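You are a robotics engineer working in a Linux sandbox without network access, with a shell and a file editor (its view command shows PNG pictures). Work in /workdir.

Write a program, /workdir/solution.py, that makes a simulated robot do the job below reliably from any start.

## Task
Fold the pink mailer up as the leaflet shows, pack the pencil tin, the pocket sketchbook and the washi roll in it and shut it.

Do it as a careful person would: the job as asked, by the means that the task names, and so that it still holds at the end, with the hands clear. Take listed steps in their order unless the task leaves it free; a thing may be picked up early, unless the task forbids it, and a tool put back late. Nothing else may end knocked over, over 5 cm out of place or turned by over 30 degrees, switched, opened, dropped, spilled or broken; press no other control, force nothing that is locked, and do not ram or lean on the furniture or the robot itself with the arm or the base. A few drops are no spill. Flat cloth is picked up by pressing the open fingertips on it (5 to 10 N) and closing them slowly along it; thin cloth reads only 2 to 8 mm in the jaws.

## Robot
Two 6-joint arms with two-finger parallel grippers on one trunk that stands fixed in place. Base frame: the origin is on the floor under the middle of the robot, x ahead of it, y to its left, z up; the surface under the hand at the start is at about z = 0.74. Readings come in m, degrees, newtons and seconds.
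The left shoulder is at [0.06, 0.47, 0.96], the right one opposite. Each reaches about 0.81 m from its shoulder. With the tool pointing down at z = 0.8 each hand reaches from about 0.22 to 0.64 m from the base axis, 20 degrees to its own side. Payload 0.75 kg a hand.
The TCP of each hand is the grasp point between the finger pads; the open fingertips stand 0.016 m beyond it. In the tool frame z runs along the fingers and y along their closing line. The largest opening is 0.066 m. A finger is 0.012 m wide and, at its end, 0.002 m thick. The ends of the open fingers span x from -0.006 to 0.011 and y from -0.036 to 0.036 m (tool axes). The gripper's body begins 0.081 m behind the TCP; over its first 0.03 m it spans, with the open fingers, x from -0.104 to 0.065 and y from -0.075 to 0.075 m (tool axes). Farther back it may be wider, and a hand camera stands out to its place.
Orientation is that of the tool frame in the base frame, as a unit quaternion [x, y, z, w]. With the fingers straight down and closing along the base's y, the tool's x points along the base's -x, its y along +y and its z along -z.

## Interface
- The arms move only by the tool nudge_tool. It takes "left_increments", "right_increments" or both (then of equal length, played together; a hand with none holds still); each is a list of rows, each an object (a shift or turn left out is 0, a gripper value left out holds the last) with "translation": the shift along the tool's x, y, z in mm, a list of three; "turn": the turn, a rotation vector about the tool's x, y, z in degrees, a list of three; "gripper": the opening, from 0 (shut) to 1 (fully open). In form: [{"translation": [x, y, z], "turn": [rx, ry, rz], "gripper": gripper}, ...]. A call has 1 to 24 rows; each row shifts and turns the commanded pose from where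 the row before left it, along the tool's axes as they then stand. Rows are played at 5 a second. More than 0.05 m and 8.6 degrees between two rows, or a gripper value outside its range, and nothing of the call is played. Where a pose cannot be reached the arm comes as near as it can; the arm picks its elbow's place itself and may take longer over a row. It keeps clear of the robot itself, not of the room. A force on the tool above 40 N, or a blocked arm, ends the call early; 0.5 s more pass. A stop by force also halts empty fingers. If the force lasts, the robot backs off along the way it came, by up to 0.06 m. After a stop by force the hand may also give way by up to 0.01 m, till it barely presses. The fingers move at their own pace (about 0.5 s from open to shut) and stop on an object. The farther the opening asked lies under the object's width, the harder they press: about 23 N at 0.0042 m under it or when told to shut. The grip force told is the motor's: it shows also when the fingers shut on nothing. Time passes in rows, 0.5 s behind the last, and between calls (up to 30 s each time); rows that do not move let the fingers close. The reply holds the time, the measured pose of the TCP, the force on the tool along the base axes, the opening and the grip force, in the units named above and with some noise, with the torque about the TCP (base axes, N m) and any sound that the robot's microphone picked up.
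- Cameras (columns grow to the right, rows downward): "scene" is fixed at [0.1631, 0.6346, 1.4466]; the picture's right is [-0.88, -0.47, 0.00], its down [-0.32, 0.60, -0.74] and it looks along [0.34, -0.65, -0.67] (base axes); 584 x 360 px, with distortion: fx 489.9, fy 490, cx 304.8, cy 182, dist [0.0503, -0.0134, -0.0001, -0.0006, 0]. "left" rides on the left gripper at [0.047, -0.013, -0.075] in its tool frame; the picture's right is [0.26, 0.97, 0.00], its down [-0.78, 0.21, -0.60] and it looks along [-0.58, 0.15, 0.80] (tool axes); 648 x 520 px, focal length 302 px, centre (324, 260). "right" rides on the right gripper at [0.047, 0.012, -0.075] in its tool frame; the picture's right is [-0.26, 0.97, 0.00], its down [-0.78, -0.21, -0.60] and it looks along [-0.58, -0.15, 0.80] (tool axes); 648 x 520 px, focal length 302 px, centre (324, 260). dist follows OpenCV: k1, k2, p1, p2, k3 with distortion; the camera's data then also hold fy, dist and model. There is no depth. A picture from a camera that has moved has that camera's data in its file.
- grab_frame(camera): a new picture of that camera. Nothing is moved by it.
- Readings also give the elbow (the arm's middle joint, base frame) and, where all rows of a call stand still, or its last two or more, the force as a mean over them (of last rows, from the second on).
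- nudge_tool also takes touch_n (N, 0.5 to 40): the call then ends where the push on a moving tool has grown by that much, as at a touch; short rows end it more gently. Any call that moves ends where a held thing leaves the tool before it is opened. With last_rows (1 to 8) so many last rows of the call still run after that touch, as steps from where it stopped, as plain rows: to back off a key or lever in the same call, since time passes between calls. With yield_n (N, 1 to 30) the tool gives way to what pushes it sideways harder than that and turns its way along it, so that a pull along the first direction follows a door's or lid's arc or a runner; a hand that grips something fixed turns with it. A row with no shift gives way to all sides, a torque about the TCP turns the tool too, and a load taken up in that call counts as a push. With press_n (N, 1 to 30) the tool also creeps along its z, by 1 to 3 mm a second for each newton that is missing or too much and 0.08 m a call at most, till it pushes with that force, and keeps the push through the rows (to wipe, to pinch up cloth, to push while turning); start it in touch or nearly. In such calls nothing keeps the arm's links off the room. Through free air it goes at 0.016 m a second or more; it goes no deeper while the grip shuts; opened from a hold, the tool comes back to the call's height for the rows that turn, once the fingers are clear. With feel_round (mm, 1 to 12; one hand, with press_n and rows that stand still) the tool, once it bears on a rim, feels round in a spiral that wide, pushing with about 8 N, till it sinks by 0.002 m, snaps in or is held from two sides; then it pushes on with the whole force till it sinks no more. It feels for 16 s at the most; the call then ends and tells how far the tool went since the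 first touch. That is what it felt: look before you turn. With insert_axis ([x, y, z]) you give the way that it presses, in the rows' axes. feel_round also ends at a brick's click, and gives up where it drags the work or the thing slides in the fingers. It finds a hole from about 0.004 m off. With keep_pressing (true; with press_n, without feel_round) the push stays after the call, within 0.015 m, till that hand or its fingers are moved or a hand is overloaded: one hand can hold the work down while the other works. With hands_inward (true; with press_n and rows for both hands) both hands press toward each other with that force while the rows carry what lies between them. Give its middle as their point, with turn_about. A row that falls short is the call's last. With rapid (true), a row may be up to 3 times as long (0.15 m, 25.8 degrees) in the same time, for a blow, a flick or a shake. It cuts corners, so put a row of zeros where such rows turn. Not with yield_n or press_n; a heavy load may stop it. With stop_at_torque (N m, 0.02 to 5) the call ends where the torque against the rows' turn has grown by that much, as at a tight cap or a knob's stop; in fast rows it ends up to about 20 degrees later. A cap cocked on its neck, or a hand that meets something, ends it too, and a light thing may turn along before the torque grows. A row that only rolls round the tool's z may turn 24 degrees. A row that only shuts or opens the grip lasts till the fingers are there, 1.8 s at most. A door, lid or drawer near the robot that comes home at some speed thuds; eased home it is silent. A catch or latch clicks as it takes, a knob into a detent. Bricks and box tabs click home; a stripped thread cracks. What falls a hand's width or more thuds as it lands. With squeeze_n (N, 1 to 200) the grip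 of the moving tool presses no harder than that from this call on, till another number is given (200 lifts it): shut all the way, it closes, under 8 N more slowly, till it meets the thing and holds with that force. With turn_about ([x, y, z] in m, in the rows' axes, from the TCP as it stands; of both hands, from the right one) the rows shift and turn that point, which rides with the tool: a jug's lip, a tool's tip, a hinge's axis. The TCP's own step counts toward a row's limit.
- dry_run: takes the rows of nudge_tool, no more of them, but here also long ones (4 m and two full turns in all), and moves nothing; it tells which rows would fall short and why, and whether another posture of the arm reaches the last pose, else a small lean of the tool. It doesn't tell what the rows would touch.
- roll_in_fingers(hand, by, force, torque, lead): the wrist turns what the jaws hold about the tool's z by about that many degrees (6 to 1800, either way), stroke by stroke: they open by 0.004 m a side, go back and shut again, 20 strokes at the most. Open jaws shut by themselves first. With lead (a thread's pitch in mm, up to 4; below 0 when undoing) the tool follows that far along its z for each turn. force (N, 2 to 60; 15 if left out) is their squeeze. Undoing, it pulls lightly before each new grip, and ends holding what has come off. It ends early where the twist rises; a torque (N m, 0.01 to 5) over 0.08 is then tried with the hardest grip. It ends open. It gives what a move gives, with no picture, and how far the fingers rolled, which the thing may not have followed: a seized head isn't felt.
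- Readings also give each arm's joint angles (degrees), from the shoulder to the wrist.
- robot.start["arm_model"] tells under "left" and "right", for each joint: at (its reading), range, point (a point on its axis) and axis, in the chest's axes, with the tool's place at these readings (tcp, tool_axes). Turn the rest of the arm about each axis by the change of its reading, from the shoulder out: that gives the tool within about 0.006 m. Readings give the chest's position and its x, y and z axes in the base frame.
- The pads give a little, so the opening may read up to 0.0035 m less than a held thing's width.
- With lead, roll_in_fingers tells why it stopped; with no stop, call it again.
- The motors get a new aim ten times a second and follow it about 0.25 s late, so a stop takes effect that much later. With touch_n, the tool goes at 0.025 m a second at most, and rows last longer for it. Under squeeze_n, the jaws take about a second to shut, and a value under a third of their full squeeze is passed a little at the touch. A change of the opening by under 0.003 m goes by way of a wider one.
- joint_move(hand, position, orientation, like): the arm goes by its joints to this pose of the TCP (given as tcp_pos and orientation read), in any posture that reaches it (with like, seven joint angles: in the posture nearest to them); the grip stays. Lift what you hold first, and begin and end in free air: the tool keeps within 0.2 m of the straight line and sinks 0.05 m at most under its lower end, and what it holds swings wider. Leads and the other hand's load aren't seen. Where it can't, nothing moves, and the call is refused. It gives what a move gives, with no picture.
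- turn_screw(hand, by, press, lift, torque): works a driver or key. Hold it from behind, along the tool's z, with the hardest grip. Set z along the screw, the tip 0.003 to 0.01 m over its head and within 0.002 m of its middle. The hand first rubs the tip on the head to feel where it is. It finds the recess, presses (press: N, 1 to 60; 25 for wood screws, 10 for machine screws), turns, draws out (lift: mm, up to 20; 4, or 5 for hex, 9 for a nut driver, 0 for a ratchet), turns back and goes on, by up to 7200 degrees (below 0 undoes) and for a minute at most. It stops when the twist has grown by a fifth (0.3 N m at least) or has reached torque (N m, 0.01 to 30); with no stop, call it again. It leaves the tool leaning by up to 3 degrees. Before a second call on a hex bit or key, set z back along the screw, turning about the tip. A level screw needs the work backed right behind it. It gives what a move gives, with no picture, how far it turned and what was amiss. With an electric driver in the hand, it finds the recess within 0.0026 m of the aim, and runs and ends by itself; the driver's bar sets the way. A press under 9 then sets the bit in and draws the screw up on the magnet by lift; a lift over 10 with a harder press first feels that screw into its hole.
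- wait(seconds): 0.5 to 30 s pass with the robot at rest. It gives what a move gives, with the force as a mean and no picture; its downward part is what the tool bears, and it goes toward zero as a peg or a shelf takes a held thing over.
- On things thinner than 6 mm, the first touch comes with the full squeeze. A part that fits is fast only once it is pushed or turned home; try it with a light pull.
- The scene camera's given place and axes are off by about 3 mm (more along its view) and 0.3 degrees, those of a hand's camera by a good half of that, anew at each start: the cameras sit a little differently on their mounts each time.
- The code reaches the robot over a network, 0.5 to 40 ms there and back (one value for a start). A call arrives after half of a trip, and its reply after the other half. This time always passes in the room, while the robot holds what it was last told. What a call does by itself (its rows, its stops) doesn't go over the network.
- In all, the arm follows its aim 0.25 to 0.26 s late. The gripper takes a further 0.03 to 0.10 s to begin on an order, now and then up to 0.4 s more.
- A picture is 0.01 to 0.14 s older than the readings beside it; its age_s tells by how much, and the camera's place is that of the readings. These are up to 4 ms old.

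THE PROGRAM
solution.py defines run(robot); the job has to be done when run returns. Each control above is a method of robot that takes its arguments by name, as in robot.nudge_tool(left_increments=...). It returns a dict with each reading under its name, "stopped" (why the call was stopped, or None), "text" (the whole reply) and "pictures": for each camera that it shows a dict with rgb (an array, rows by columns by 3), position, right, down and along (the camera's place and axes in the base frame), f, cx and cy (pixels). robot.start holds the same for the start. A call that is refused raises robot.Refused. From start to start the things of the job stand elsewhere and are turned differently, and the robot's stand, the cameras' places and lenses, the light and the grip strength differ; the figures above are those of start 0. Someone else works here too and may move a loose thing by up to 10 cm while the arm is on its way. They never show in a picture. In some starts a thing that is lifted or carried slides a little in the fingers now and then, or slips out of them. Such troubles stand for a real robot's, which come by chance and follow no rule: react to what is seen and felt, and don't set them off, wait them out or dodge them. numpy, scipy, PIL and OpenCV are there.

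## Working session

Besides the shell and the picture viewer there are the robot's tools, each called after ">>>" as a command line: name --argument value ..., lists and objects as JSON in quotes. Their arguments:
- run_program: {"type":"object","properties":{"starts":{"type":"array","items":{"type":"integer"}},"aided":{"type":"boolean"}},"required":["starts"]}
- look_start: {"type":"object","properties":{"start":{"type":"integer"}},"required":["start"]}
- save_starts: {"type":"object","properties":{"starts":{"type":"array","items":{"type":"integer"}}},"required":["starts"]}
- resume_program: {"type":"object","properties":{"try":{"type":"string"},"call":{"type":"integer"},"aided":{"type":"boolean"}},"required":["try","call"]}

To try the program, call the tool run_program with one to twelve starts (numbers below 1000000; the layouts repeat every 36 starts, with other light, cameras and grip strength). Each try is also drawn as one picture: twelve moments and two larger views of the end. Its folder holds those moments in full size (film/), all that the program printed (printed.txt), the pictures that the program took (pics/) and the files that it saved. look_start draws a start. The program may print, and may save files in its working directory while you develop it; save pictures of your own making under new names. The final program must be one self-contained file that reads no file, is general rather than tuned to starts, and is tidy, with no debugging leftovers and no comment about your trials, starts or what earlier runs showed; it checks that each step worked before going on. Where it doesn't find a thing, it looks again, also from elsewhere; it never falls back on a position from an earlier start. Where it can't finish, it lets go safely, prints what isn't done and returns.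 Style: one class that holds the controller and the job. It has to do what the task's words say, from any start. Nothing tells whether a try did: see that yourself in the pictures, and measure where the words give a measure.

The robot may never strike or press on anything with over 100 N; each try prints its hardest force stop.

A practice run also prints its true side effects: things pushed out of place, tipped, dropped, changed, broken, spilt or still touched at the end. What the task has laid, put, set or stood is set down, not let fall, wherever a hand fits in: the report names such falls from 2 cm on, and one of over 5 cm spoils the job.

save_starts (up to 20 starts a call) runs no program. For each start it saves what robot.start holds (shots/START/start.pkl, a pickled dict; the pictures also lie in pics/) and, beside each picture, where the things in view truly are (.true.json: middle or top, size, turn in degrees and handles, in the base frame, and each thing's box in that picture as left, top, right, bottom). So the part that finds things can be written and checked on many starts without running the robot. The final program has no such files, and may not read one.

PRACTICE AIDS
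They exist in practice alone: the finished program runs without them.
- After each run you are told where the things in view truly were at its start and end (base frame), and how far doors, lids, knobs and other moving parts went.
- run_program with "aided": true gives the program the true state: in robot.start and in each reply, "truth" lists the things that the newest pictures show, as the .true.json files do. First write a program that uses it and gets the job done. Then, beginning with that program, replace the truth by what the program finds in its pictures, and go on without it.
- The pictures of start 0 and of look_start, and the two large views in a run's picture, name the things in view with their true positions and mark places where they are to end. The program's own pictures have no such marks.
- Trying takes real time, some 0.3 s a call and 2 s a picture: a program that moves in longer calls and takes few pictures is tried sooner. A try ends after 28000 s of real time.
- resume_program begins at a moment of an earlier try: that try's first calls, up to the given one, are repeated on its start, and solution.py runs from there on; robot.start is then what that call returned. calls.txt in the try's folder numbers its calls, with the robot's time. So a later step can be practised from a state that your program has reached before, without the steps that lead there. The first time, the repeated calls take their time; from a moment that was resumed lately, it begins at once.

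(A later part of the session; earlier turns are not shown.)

```bash
cd /workdir; wc -l src/*.py dev/harness.py dev/fake.py dev/lib.py dev/model.py; cat src/a_geom.py
```

```text
  333 src/a_geom.py
  287 src/b_motion.py
  410 src/c_job.py
  100 dev/harness.py
   50 dev/fake.py
  295 dev/lib.py
   72 dev/model.py
 1547 total
"""Folds the roll-end mailer, packs it and shuts it. Lengths are in mm, angles in degrees, forces in N.

Box frame: origin under the middle of the base, x to the right side wall, y to the lid, z up.
"""
import functools
import itertools
import re
from collections import namedtuple

import cv2
import numpy as np
from scipy.spatial import ConvexHull
from scipy.spatial.transform import Rotation

inv, norm = np.linalg.inv, np.linalg.norm
X, Y, Z = np.eye(3)
Halt = RuntimeError

# ---------------------------------------------------------------- the robot

HANDS = ('left', 'right')
OTHER = {'left': 'right', 'right': 'left'}
SIDE = {'left': -1, 'right': 1}
SHOULDER = {'left': np.array([60., 470, 960]), 'right': np.array([60., -470, 960])}
SENSE = {'left': np.array([-1., 1, 1, -1, 1, -1]), 'right': np.ones(6)}
UPPER_ARM, BEND, FOREARM, HAND = np.hypot(300, 60), np.arctan2(60, 300), 300., 199.7
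LIMITS = np.array([[-170, -100, 36, -168, 14, -170], [170, 68, 172, 168, 102, 170]], float)
DEAD_BAND = np.array([.2, .82, .42, .2, .28, .25])
STIFFNESS = np.array([1150, 4600, 4000, 900, 1100, 200.])  # N mm a degree
TIP, OPEN = np.array([4., 0, 16]), 66.
TABLE, PLATFORM = 740., (170., 833.)


def unit(v):
    return np.asarray(v, float) / norm(v)


def spin(axis, angle):
    return cv2.Rodrigues(np.asarray(axis, float) * np.radians(angle))[0]


def rotvec(R):
    return Rotation.from_matrix(R).as_rotvec(degrees=True)


def frame(R=np.eye(3), p=0):
    T = np.eye(4)
    T[:3, :3], T[:3, 3] = R, p
    return T


def planar(x, y, yaw, z=TABLE):
    return frame(spin(Z, yaw), [x, y, z])


def heading(v):
    return np.degrees(np.arctan2(v[1], v[0]))


def wrap(angle, period=360):
    return (angle + period / 2) % period - period / 2


def apply(T, points):
    """Points moved by a pose, or by each of a stack of poses."""
    return np.asarray(points, float) @ T[..., :3, :3].swapaxes(-1, -2) + (T[:3, 3] if T.ndim == 2 else T[:, None, :3, 3])


def between(A, B, t):
    return frame(A[:3, :3] @ spin(rotvec(A[:3, :3].T @ B[:3, :3]), t), A[:3, 3] + (B[:3, 3] - A[:3, 3]) * t)


def apart(A, B):
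    """Distance and angle between two poses."""
    return norm(A[:3, 3] - B[:3, 3]), np.degrees(np.arccos(np.clip((np.sum(A[:3, :3] * B[:3, :3]) - 1) / 2, -1, 1)))


def pointing(azimuth, tilt):
    """The direction that is tilt off straight down, toward azimuth."""
    a, t = np.radians([azimuth, tilt])
    return np.array([np.sin(t) * np.cos(a), np.sin(t) * np.sin(a), -np.cos(t)])


def aim(along, closing):
    z = unit(along)
    y = unit(closing - z * np.dot(closing, z))
    return np.stack([np.cross(y, z), y, z], 1)


def basic(k, angle):
    R = np.eye(3)
    i, j = (k + 1) % 3, (k + 2) % 3
    R[i, i] = R[j, j] = np.cos(angle)
    R[j, i] = np.sin(angle)
    R[i, j] = -R[j, i]
    return R


def chain(hand, q):
    """Joint axes, a point on each, and the tool's pose."""
    a = np.radians(q) * SENSE[hand]
    turret = basic(2, a[0])
    elbow = SHOULDER[hand] + turret @ basic(1, a[1]) @ [60, 0, 300]
    fore = turret @ basic(1, a[1] + a[2] - np.pi / 2)
    wrist = elbow + fore[:, 0] * FOREARM
    rolled = fore @ basic(0, a[3])
    last = rolled @ basic(1, a[4]) @ basic(0, a[5])
    axes = np.array([Z, turret[:, 1], turret[:, 1], fore[:, 0], rolled[:, 1], last[:, 0]]) * SENSE[hand][:, None]
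    points = np.array([SHOULDER[hand], SHOULDER[hand], elbow, wrist, wrist, wrist])
    return axes, points, frame(last @ basic(1, np.pi / 2), wrist + last[:, 0] * HAND)


def forward(hand, q):
    return chain(hand, q)[2]


def inverse(hand, T):
    """Joint angles for a tool pose or a stack of them; out of reach the elbow comes out straight, beyond LIMITS."""
    x, y, z, p = T[..., :3, :].T
    w = (p.T - z.T * HAND - SHOULDER[hand]).T
    bend = np.arccos(np.clip(((w * w).sum(0) - UPPER_ARM ** 2 - FOREARM ** 2) / (2 * UPPER_ARM * FOREARM), -1, 1))
    a0, a2 = np.arctan2(w[1], w[0]), bend + BEND
    a1 = (np.arctan2(np.hypot(w[0], w[1]), w[2]) - BEND
          - np.arctan2(FOREARM * np.sin(bend), UPPER_ARM + FOREARM * np.cos(bend)))

    def along_forearm(v, pitch=a1 + a2):
        return (v[0] * np.cos(a0) + v[1] * np.sin(a0)) * np.sin(pitch) + v[2] * np.cos(pitch)

    wrist = (np.arctan2(z[1] * np.cos(a0) - z[0] * np.sin(a0), along_forearm(z, a1 + a2 + np.pi / 2)),
             np.arccos(np.clip(along_forearm(z), -1, 1)), np.arctan2(along_forearm(y), -along_forearm(x)))
    return np.degrees([a0, a1, a2, *wrist]).T * SENSE[hand]


def tip_jacobian(hand, q):
    axes, points, T = chain(hand, q)
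    return np.cross(axes, apply(T, TIP) - points).T


def corners(xs, ys, zs):
    return np.array(list(itertools.product(xs, ys, zs)), float)


@functools.lru_cache(None)
def gripper(gap):
    """The hand as convex parts, the two fingers first: for each its planes and points along its edges."""
    g = gap / 2
    shapes = [np.r_[corners((-1.5, 9.5), (s * g, s * (g + 2.5)), (16,)),
                    corners((-27, 29), (s * (g + 4), s * (g + 25)), (-45, -72))] for s in (1, -1)]
    shapes += [corners((-26, 28), (-75, 75), (-99, -73)), corners((-34, 34), (-32, 32), (-230, -80)),
               corners((-110, -35), (-24, 24), (-137, -95)), corners((30, 63), (-26, 26), (-97, -68))]
    parts = []
    for shape in shapes:
        planes = np.unique(ConvexHull(shape).equations.round(5), axis=0)
        lies = np.abs(shape @ planes[:, :3].T + planes[:, 3]) < .01
        edges = [np.linspace(shape[i], shape[j], int(norm(shape[i] - shape[j]) / 16) + 2)
                 for i, j in itertools.combinations(range(len(shape)), 2) if (lies[i] & lies[j]).sum() >= 2]
        parts.append((planes, np.unique(np.concatenate(edges).round(2), axis=0)))
    return parts


FINGERS, BODY = slice(2), slice(2, None)


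def hand_points(T, gap, parts=slice(None)):
    return apply(T, np.concatenate([points for _, points in gripper(round(gap))[parts]]))


def hand_distance(T, gap, cloud, parts=slice(None)):
    """For a pose or each of a stack, how far the points of a cloud stay from the hand; below 0 inside it."""
    if T.ndim == 2:
        return hand_distance(T[None], gap, cloud, parts)[0]
    if not len(T):
        return np.zeros(0)
    if len(T) > 64:
        return np.concatenate([hand_distance(T[i:i + 64], gap, cloud, parts) for i in range(0, len(T), 64)])
    back, least = inv(T), np.full(len(T), 40.)
    for planes, points in gripper(round(gap))[parts]:
        span = apply(T, points[::3]).reshape(-1, 3)
        near = cloud[((cloud > span.min(0) - 55) & (cloud < span.max(0) + 55)).all(1)]
        heights = (planes @ back).astype(np.float32) @ np.c_[near, np.ones(len(near))].T.astype(np.float32)
        least = np.minimum(least, heights.max(1).min(1, initial=40))
    return least


def thinned(cloud, cell):
    return cloud[np.unique((cloud / cell).round() @ [1e6, 1e3, 1], return_index=True)[1]]


# ---------------------------------------------------------------- the mailer

Panel = namedtuple('Panel', 'parent hinge out outline')
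CARD = 3.
KEEPS = .57  # the share of a fold that the card keeps


def blank():
    """The panels of the flat blank: parent, a point of the crease, the way out from it, and the outline."""
    def both(half):
        return half + [(-x, y) for x, y in half[::-1]]

    def placed(outline, sx, sy=1):
        return [(x * sx, y * sy) for x, y in outline]

    ear = [(80, 54.5), (123, 54.5), (127.1, 58), (127.1, 96.3), (102.7, 110.7), (80, 112.4)]
    wing = [(72, 116), (84, 119.3), (97.3, 126.6), (112.4, 140.7), (125.8, 159), (125.8, 188.3), (72, 207.7)]
    panels = {'base': (None, (0, 0), Y, both([(83.2, -51.5), (83.2, 51.5)])),
              'front wall': ('base', (0, -51.5), -Y, both([(80, -51.5), (80, -114.3)])),
              'back wall': ('base', (0, 51.5), Y, both([(80, 51.5), (80, 114.6)])),
              'lid': ('back wall', (0, 114.6), Y, both([(72, 114.6), (72, 214.4)])),
              'tuck flap': ('lid', (0, 214.4), Y, both([(67.3, 214.4), (67.3, 252), (64.4, 261), (57.7, 267.3), (49, 270.5)]))}
    for side, s in SIDE.items():
        for name, parent, x, outline in (
                ('front ear', 'front wall', 80, placed(ear, s, -1)),
                ('back ear', 'back wall', 80, placed(ear, s)),
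                ('lid wing', 'lid', 72, placed(wing, s)),
                ('outer wall', 'base', 83.2, placed([(83.2, -53), (146.4, -53), (146.4, 53), (83.2, 53)], s)),
                ('wall top', f'{side} outer wall', 146.4, placed([(146.4, -48.5), (153.1, -48.7), (153.1, 48.7), (146.4, 48.5)], s)),
                ('inner wall', f'{side} wall top', 153.1, placed([(153.1, -48.7), (214, -45.9), (214, 45.9), (153.1, 48.7)], s))):
            panels[f'{side} {name}'] = (parent, (x * s, 0), X * s, outline)
    return {name: Panel(parent, np.array([*hinge, CARD / 2]), out, np.array(outline, float))
            for name, (parent, hinge, out, outline) in panels.items()}


PANELS = blank()
CREASES = list(PANELS)[1:]
SIDE_WALL = ('outer wall', 'wall top', 'inner wall', 'front ear', 'back ear')
LID = ('lid', 'tuck flap', 'left lid wing', 'right lid wing')


def by_fold(function):
    """Remembers what a function gave for the latest crease angles."""
    cached = functools.lru_cache(400)(lambda angles, *more: function(dict(zip(CREASES, angles)), *more))
    return lambda fold, *more: cached(tuple(fold[name] for name in CREASES), *more)


@by_fold
def panel_poses(fold):
    """For each panel the map from the flat blank into the box frame."""
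    poses = {'base': np.eye(4)}
    for name in CREASES:
        panel = PANELS[name]
        R = spin((panel.out[1], -panel.out[0], 0), fold[name])
        poses[name] = poses[panel.parent] @ frame(R, panel.hinge - R @ panel.hinge)
    return poses


@functools.lru_cache(None)
def panel_points(name):
    outline = PANELS[name].outline
    rim = [np.linspace(a, b, int(norm(a - b) / 5) + 2)[:-1] for a, b in zip(outline, np.roll(outline, -1, 0))]
    grid = corners(*[np.arange(lo, hi, 11) for lo, hi in zip(outline.min(0), outline.max(0))], [1])
    points = np.concatenate(rim + [grid[(grid @ ConvexHull(outline).equations.T).max(1) < -3, :2]])
    return np.c_[points, np.full(len(points), CARD / 2)]


@by_fold
def card_points(fold, without=()):
    """Points of the panels that stand clear of the table."""
    poses = panel_poses(fold)
    points = np.concatenate([apply(poses[name], panel_points(name)) for name in CREASES if name not in without])
    return points[points[:, 2] > 5]


def widened(cloud, by):
    """A cloud with a margin, which may differ from point to point."""
    return np.concatenate([cloud + step * by for step in np.r_[np.eye(3), -np.eye(3)]])


@by_fold
def card_shell(fold):
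    """The panels with a margin that grows with the height, as the doubt about their place does."""
    points = card_points(fold)
    return thinned(np.r_[points, widened(points, np.clip(points[:, 2:] / 5 - 10, 0, 14))], 7)


Way = namedtuple('Way', 'pose gap force fold')


def way(tip, R, gap=0., finger=0, force=(0, 0, 0), fold=None):
    """A waypoint in the box frame, by the tip of one finger (1, -1) or the point between the tips (0)."""
    return Way(frame(R, tip - R @ (TIP + Y * finger * gap / 2)), gap, np.array(force, float), fold or {})


def shifted(w, by):
    return w._replace(pose=frame(p=by) @ w.pose, force=np.zeros(3))


def drawn_back(w, far):
    return shifted(w, unit(Z - w.pose[:3, 2]) * far)


TURNS = np.array([frame(aim(pointing(azimuth, tilt), spin(Z, azimuth + roll) @ X))
                  for tilt, azimuth, roll in itertools.product(range(10, 65, 9), range(0, 360, 12), range(0, 360, 30))])

SKIN = np.concatenate([np.linspace((x0, y * 2.5, 16), (x1, y * 29, -45), 30) for x0, x1 in ((-1.5, -27), (9.5, 29)) for y in (1, -1)])


def against(name, T, point, spread):
    """The poses in which shut fingers touch the outer face of a panel that lies at T, or its edge, near a point of it."""
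    local = frame(T[:3, :3].T) @ TURNS
    local = local[local[:, 2, 2] > -.05]
    local[:, :3, 3] = [*point, 0] - local[:, :3, :3] @ TIP
    skin, sides = apply(local, SKIN), ConvexHull(PANELS[name].outline).equations
    height = np.where((skin[..., :2] @ sides[:, :2].T + sides[:, 2]).max(2) < 0, skin[..., 2], -np.inf)
    local[:, 2, 3] -= height.max(1)
    return T @ local[norm(skin[np.arange(len(skin)), height.argmax(1), :2] - point, axis=1) < spread]


def sole(R, gap=0.):
    """How far the lowest corner of a fingertip (of both, if shut) lies under the tip's middle."""
    return 5 * abs(R[2, 0]) + (0 if gap else 2.5 * abs(R[2, 1]))


@functools.lru_cache(None)
def patch(name, x, y):
    """Dense points of a panel's outer face round one of its points."""
    outline = PANELS[name].outline
    rim = [np.linspace(a, b, int(norm(a - b) / 1.5) + 2) for a, b in zip(outline, np.roll(outline, -1, 0))]
    grid = corners(*[np.arange(-21, 22, 1.5) + c for c in (x, y)], [1])
    points = np.concatenate(rim + [grid[(grid @ ConvexHull(outline).equations.T).max(1) < 0, :2]])
    return np.c_[points, np.zeros(len(points))]


def touching(w, cloud, away, finger=0):
    """The waypoint moved along away till its finger (0: both) just touches the cloud."""
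    local, along = (cloud - w.pose[:3, 3]) @ w.pose[:3, :3], away @ w.pose[:3, :3]
    shifts = []
    for planes, _ in gripper(round(w.gap))[{1: slice(1), -1: slice(1, 2), 0: FINGERS}[finger]]:
        rate = planes[:, :3] @ along + 1e-9
        t = (local @ planes[:, :3].T + planes[:, 3]) / rate
        enter, leave = t[:, rate > 0].max(1), t[:, rate < 0].min(1)
        shifts += list(leave[enter <= leave])
    return w._replace(pose=frame(p=away * max(shifts, default=0)) @ w.pose)
```

```bash
cd /workdir; cat src/b_motion.py
```

```text
class Packer:
    """Controller and job."""

    def __init__(self, robot):
        self.robot, self.now = robot, robot.start
        self.offsets = {h: np.zeros(6) for h in HANDS}
        self.mount = {h: np.eye(4) for h in HANDS}
        self.bias = {h: np.array([0, .17, -.07, 0, 0, 0]) for h in HANDS}
        self.box = np.eye(4)
        self.fold = dict.fromkeys(CREASES, 0.)
        self.rear, self.things = np.inf, np.zeros((0, 3))
        self.holding = self.way_out = self.carrying = None
        self.clicks = 0
        self.commanded, self.goal, self.force, self.going, self.gap = {}, {}, {}, {}, {}
        self.take_readings()

    # ------------------------------------------------------------ moving

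    def joints(self, hand):
        return np.delete(np.array(self.now[f'{hand}_joint angles'], float), 2)

    def reading(self, hand):
        return frame(Rotation.from_quat(self.now[f'{hand}_orientation']).as_matrix(), np.array(self.now[f'{hand}_tcp_pos']) * 1000)

    def correction(self, hand, q, offsets):
        return forward(hand, q + offsets) @ inv(forward(hand, q))

    def pose(self, hand):
        """Where the tool truly is."""
        return self.correction(hand, self.joints(hand), self.offsets[hand]) @ self.reading(hand)

    def opening(self, hand):
        return max(0., self.now[f'{hand}_finger_gap'] * 1000)

    def here(self, hand):
        return Way(inv(self.box) @ self.goal[hand], self.gap[hand], self.box[:3, :3].T @ self.force[hand], {})

    def miss(self, hand):
        """From the fingertips' goal to where they are, in the box frame."""
        return self.box[:3, :3].T @ (apply(self.pose(hand), TIP) - apply(self.goal[hand], TIP))

    def take_readings(self):
        for hand in HANDS:
            self.commanded[hand], self.goal[hand] = self.reading(hand), self.pose(hand)
            self.force[hand], self.going[hand] = np.zeros(3), np.zeros(6)
            self.gap.setdefault(hand, OPEN)

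    def command(self, hand, T, force):
        """The pose to ask for so that the soft joints bring the tool to T, pushing with that force."""
        q = inverse(hand, T)
        self.going[hand] = np.clip(self.going[hand] + (q - inverse(hand, self.goal[hand])) / .12, -1, 1)
        self.goal[hand], self.force[hand] = T, force
        return forward(hand, q - self.offsets[hand] - self.bias[hand] + DEAD_BAND * self.going[hand]
                       + tip_jacobian(hand, q).T @ force / STIFFNESS)

    def rows(self, hand, ways, speed):
        """The rows that lead through waypoints, each with the number of the waypoint that it leads to."""
        rows = []
        for number, w in enumerate(ways):
            A, B, gap = self.goal[hand], self.box @ w.pose, self.gap[hand]
            start, end = self.force[hand], self.box[:3, :3] @ w.force
            far, turn = apart(A, B)
            swing = np.abs(inverse(hand, B) - inverse(hand, A)).max()
            n = int(np.ceil(max(far / speed * 5, turn / 7, swing / 10, .01)))
            for t in np.arange(1, n + 1) / n:
                last, asked = self.commanded[hand], self.command(hand, between(A, B, t), start + (end - start) * t)
                cuts = int(max(np.array(apart(last, asked)) / [49, 8.5])) + 1
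                step = inv(last) @ between(last, asked, 1 / cuts)
                for _ in range(cuts):
                    shift = self.commanded[hand][:3, :3].T @ (asked[:3, 3] - last[:3, 3]) / cuts
                    self.commanded[hand] = self.commanded[hand] @ frame(step[:3, :3], shift)
                    wanted = gap + (w.gap - gap) * t
                    if abs(wanted - self.gap[hand]) > 3.1 or t == 1 and w.gap in (0, OPEN):
                        self.gap[hand] = wanted
                    rows.append(({'translation': shift.tolist(), 'turn': rotvec(step[:3, :3]).tolist(),
                                  'gripper': float(np.clip(self.gap[hand] / OPEN, 0, 1))}, number))
        return rows

    def move(self, paths, speed=120., rest=0, **options):
        """Plays waypoints, for one hand or both."""
        rows = {hand: self.rows(hand, ways, speed) for hand, ways in paths.items()}
        count = max(map(len, rows.values())) + rest
        for first in range(0, count, 24):
            part = {f'{hand}_increments': [own[i][0] if i < len(own) else {} for i in range(first, min(count, first + 24))]
                    for hand, own in rows.items()}
            self.now = self.robot.nudge_tool(**part, **options)
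            self.clicks += 'heard: click' in self.now['text']
            if self.now['stopped']:
                left = {hand: [self.here(hand)] for hand in HANDS}
                self.take_readings()
                row = re.search(r'row (\d+).*left the tool', self.now['stopped'])
                if self.carrying or not row:
                    raise Halt(self.now['stopped'])
                for hand, own in rows.items():
                    left[hand] = paths[hand][own[min(first + int(row[1]), len(own)) - 1][1]:]
                return self.move(left, speed, rest, **options)

    def wait(self, seconds):
        self.now = self.robot.wait(seconds=seconds)

    def settle(self, hand, within=1.2, tries=3, weights=(1, 1, 1)):
        """Takes out the error that the friction of the first three joints leaves."""
        for _ in range(tries):
            miss = self.miss(hand) * weights
            if norm(miss) < within:
                return
            J = tip_jacobian(hand, inverse(hand, self.goal[hand]))[:, :3]
            errors = np.linalg.solve(J, self.box[:3, :3] @ -miss)
            for j in np.flatnonzero(norm(J, axis=0) * np.abs(errors) > .5):
                slack = 1 - self.going[hand][j] * np.sign(errors[j])
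                self.going[hand][j] += np.sign(errors[j]) * min(slack, 1.5)
                if slack < .6:
                    self.bias[hand][j] = np.clip(self.bias[hand][j] - .9 * np.degrees(errors[j]), -1.5, 1.5)
            self.move({hand: [self.here(hand)]})

    # ------------------------------------------------------------ planning

    def reach(self, hand, poses, gap):
        """How far each of a stack of poses keeps from the joints' limits, the robot's platform, the leaflet and the table."""
        q = inverse(hand, self.box @ poses)
        room = np.minimum(q - LIMITS[0], LIMITS[1] - q).min(1)
        able = room > -25
        x, _, z = apply(self.box @ poses[able], thinned(hand_points(np.eye(4), gap), 12)).T
        room[able] = np.min([room[able], np.maximum(x - PLATFORM[0], z - PLATFORM[1]).min(0) - 14,
                             np.maximum(self.rear + .3 * (z - TABLE) - x, z - TABLE - 275).min(0),
                             hand_points(poses[able], gap, BODY)[..., 2].min(1) - 8], 0)
        return room

    def arm_points(self, hand, w):
        """Points of the hand and of its forearm, with a margin."""
        elbow, wrist = apply(inv(self.box), chain(hand, inverse(hand, self.box @ w.pose))[1][2:4])
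        return np.r_[hand_points(w.pose, w.gap), widened(np.linspace(wrist, elbow, 12), 38)]

    def obstacles(self):
        return np.r_[card_shell(self.fold), apply(inv(self.box), self.things)]

    def clearance(self, hand, ways, touched=(), floor=-np.inf):
        """The least room along a stroke; the fingers may meet the panels that they work on."""
        ways = [w for w, last in zip(ways, [None] + ways) if not last or apart(w.pose, last.pose)[0] > 2]
        poses, gap = np.array([w.pose for w in ways]), max(w.gap for w in ways)
        room = self.reach(hand, poses, gap).min()
        if room <= floor or np.abs(np.diff(inverse(hand, self.box @ poses), axis=0)).max(initial=0) > 100:
            return -np.inf
        room = min(room, hand_distance(self.box @ poses, gap, self.things).min())
        if self.holding == OTHER[hand] and room > floor:
            room = min(room, hand_distance(poses, gap, self.arm_points(self.holding, self.here(self.holding))).min() - 4)
        for w in ways[::-1]:
            if room > floor:
                fold = {**self.fold, **w.fold}
                room = min(room, hand_distance(w.pose, w.gap, card_points(fold), BODY) - 5,
                           hand_distance(w.pose, w.gap, card_points(fold, tuple(touched)), FINGERS) + 2)
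        return room

    def ranked(self, hand, strokes, touched=(), enough=10.):
        """Strokes with their room, the roomiest first; among those with enough, the earlier one."""
        rated, floor = [], -8.
        for stroke in strokes:
            room = min(enough, self.clearance(hand, stroke, touched, floor))
            if room > floor:
                rated.append((room, stroke))
                floor = max(floor, room - 6)
        return sorted(rated, key=lambda pair: -pair[0])

    def roomiest(self, hand, strokes, touched):
        rated = self.ranked(hand, strokes, touched)
        if not rated:
            raise Halt(f'the {touched[0]} is out of reach')
        self.say('room', hand, touched[0], rated[0][0])
        return rated[0][1]

    def holds(self, hand, spots, by=0):
        """Poses for pressing on the card with shut fingers, the liked ones first, and the room that each has by itself."""
        turns = [aim(pointing(90 + 90 * SIDE[hand] + turn, tilt), spin(Z, roll) @ X) for tilt, turn, roll in itertools.product(
            (24, 32, 16, 40, 8, 48), (0, 15, -15, 30, -30, 50, -50, 75, -75), range(0, 360, 30))]
        poses = np.array([way(np.array([*spot, CARD][:3]) + Z * sole(R), R).pose for spot in spots for R in turns])
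        room = np.full(len(poses), 10.)
        for moved in poses, poses @ frame(p=-70 * Z), frame(p=by) @ poses:
            room[room > -8] = np.minimum(room[room > -8], self.reach(hand, moved[room > -8], 0))
        return poses[room > -8], room[room > -8]

    def best_hold(self, poses, room, cloud, enough=10.):
        """The first of these poses with enough room from the cloud, else the roomiest."""
        room, level = np.minimum(room, enough), apply(poses, TIP[None])[:, 0, 2].min(initial=99) + 8
        cloud, shell = [points[points[:, 2] > level] for points in (cloud, card_shell(self.fold))]
        for cell in 40, 16:
            room[room > -8] = np.minimum(room[room > -8], hand_distance(poses[room > -8], 0, thinned(cloud, cell)))
        best, fine = (-8., None), thinned(cloud, 5)
        for i in np.argsort(-room, kind='stable'):
            if room[i] <= best[0]:
                break
            w = Way(poses[i], 0., np.zeros(3), {})
            approach = np.array([drawn_back(w, far).pose for far in (15, 30, 45, 60, 75)])
            free = min(room[i], hand_distance(w.pose, 0, fine), hand_distance(approach, 0, shell).min())
            best = max(best, (free, w), key=lambda pair: pair[0])
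        return best

    def route(self, hand, name, contacts, others):
        """The roomiest smooth run of poses in which shut fingertips stand on a panel, one for each (point, spread, fold)."""
        runs, costs, last = np.zeros((1, 0, 4, 4)), np.zeros(1), None
        for i, (point, spread, fold) in enumerate(contacts):
            fold = {**self.fold, **fold}
            T = panel_poses(fold)[name]
            poses = against(name, T, point, spread)
            room = self.reach(hand, poses, 0)
            if i < len(contacts) * .6:
                room = np.minimum(room, self.reach(hand, frame(p=-8 * (i == 0) * T[:3, 2]) @ poses @ frame(p=-35 * Z), 0) + 2)
            for cloud, parts, margin in ((others, BODY, 0), (card_points(fold), BODY, 5), (card_points(fold, (name,)), FINGERS, -2)):
                poses, room = poses[room > -6], room[room > -6]
                room = np.minimum(room, hand_distance(poses, 0, cloud, parts) - margin)
            if not len(poses):
                raise Halt(f'the {name} is out of reach')
            q = inverse(hand, self.box @ poses)
            steps = costs + (((q[:, None] - (q[:, None] if last is None else last)) / [10, 10, 10, 25, 15, 25]) ** 2).sum(2)
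            runs = np.concatenate([runs[steps.argmin(1)], poses[:, None]], 1)
            costs, last = steps.min(1) + 8 * np.exp(-room / 4) - 2 * poses[:, :3, 2] @ T[:3, 2], q
        return runs[costs.argmin()]

    def plan(self, hand, strokes, spots, touched=()):
        """The best pair of a stroke for one hand and a hold for the other; without spots, that one stays as it is."""
        if not spots:
            return self.roomiest(hand, strokes, touched), None
        self.let_go()
        best, holds = (-8., None, None), self.holds(OTHER[hand], spots)
        for room, stroke in self.ranked(hand, strokes, touched, 5.)[:12]:
            if room <= best[0] + 1:
                break
            swept = thinned(np.concatenate([self.arm_points(hand, w) for w in stroke]), 12)
            cloud = np.concatenate([widened(swept, 8), self.obstacles()] + [card_points({**self.fold, **w.fold}) for w in stroke])
            free, hold = self.best_hold(*holds, cloud, room)
            if free > best[0]:
                best = free, stroke, hold
        if best[1] is None:
            raise Halt('no room for the hands')
        self.say('plan', hand, round(best[0], 1), 'hold', apply(best[2].pose, TIP), best[2].pose[:3, 2] * 100)
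        return best[1:]

    def parked(self, hand):
        return Way(inv(self.box) @ frame(aim(-Z, Y), [330, -330 * SIDE[hand], 1020]), self.gap[hand], np.zeros(3), {})

    def travel(self, hand, to):
        """Goes by the joints to a waypoint in free air, round the card and the other hand."""
        def leg(a, b):
            qa, qb = inverse(hand, self.box @ a.pose), inverse(hand, self.box @ b.pose)
            n = int(max(np.abs(qb - qa).max() / 9.5, *(np.array(apart(a.pose, b.pose)) / [32, 6.6]))) + 1
            return [Way(inv(self.box) @ forward(hand, qa + (qb - qa) * t), a.gap + (b.gap - a.gap) * t, np.zeros(3), {})
                    for t in np.arange(1, n + 1) / n]

        def room(path):
            poses, gap = np.array([w.pose for w in path]), max(w.gap for w in path)
            return min(self.reach(hand, poses, gap).min() + 12, hand_distance(poses, gap, cloud).min(), hand_points(poses, gap)[..., 2].min() - 10)

        start = self.here(hand)
        cloud = np.r_[self.obstacles(), self.arm_points(OTHER[hand], self.here(OTHER[hand]))]
        outward = unit(self.box[:3, :3].T @ (SHOULDER[hand] - self.box[:3, 3]) * [1, 1, 0])
        lifts = [[]] + [[Z * up + outward * out] for up, out in ((60, 10), (120, 40), (60, 90), (170, 90))]
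        needed = min(14, room([start, to]) - 1)
        best = -np.inf, None
        for via, a, b in sorted(itertools.product(([], [self.parked(hand)]), lifts, lifts),
                                key=lambda r: 250 * len(r[0]) + sum(map(norm, r[1] + r[2]))):
            stops = [start] + [shifted(start, s) for s in a] + via + [shifted(to, s) for s in b] + [to]
            path = sum(map(leg, stops[:-1], stops[1:]), [])
            best = max(best, (room(path), path), key=lambda pair: pair[0])
            if best[0] >= needed:
                break
        self.say('travel', hand, round(best[0]), round(needed), len(best[1]))
        self.move({hand: best[1]}, 200, rest=1)

    # ------------------------------------------------------------ holding the card down

    def hold(self, hand, w, force=14.):
        self.travel(hand, drawn_back(w, 75))
        self.move({hand: [drawn_back(w, 10)]})
        self.settle(hand, 2.5, 2, (1, 1, 0))
        self.move({hand: [w, w._replace(force=-Z * force)]}, 30)
        self.holding = hand

    def let_go(self):
        hand, ways = self.holding, self.way_out
        self.holding = self.way_out = None
        if ways:
            self.move({hand: ways[:1]}, 50, rest=2)
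            self.move({hand: ways[1:]}, 70)
        elif hand:
            self.goal[hand] = self.pose(hand)
            w = self.here(hand)
            self.move({hand: [shifted(w, Z * 2), shifted(w, Z * 10)]}, 30)
            self.move({hand: [drawn_back(w, 75)]})
```

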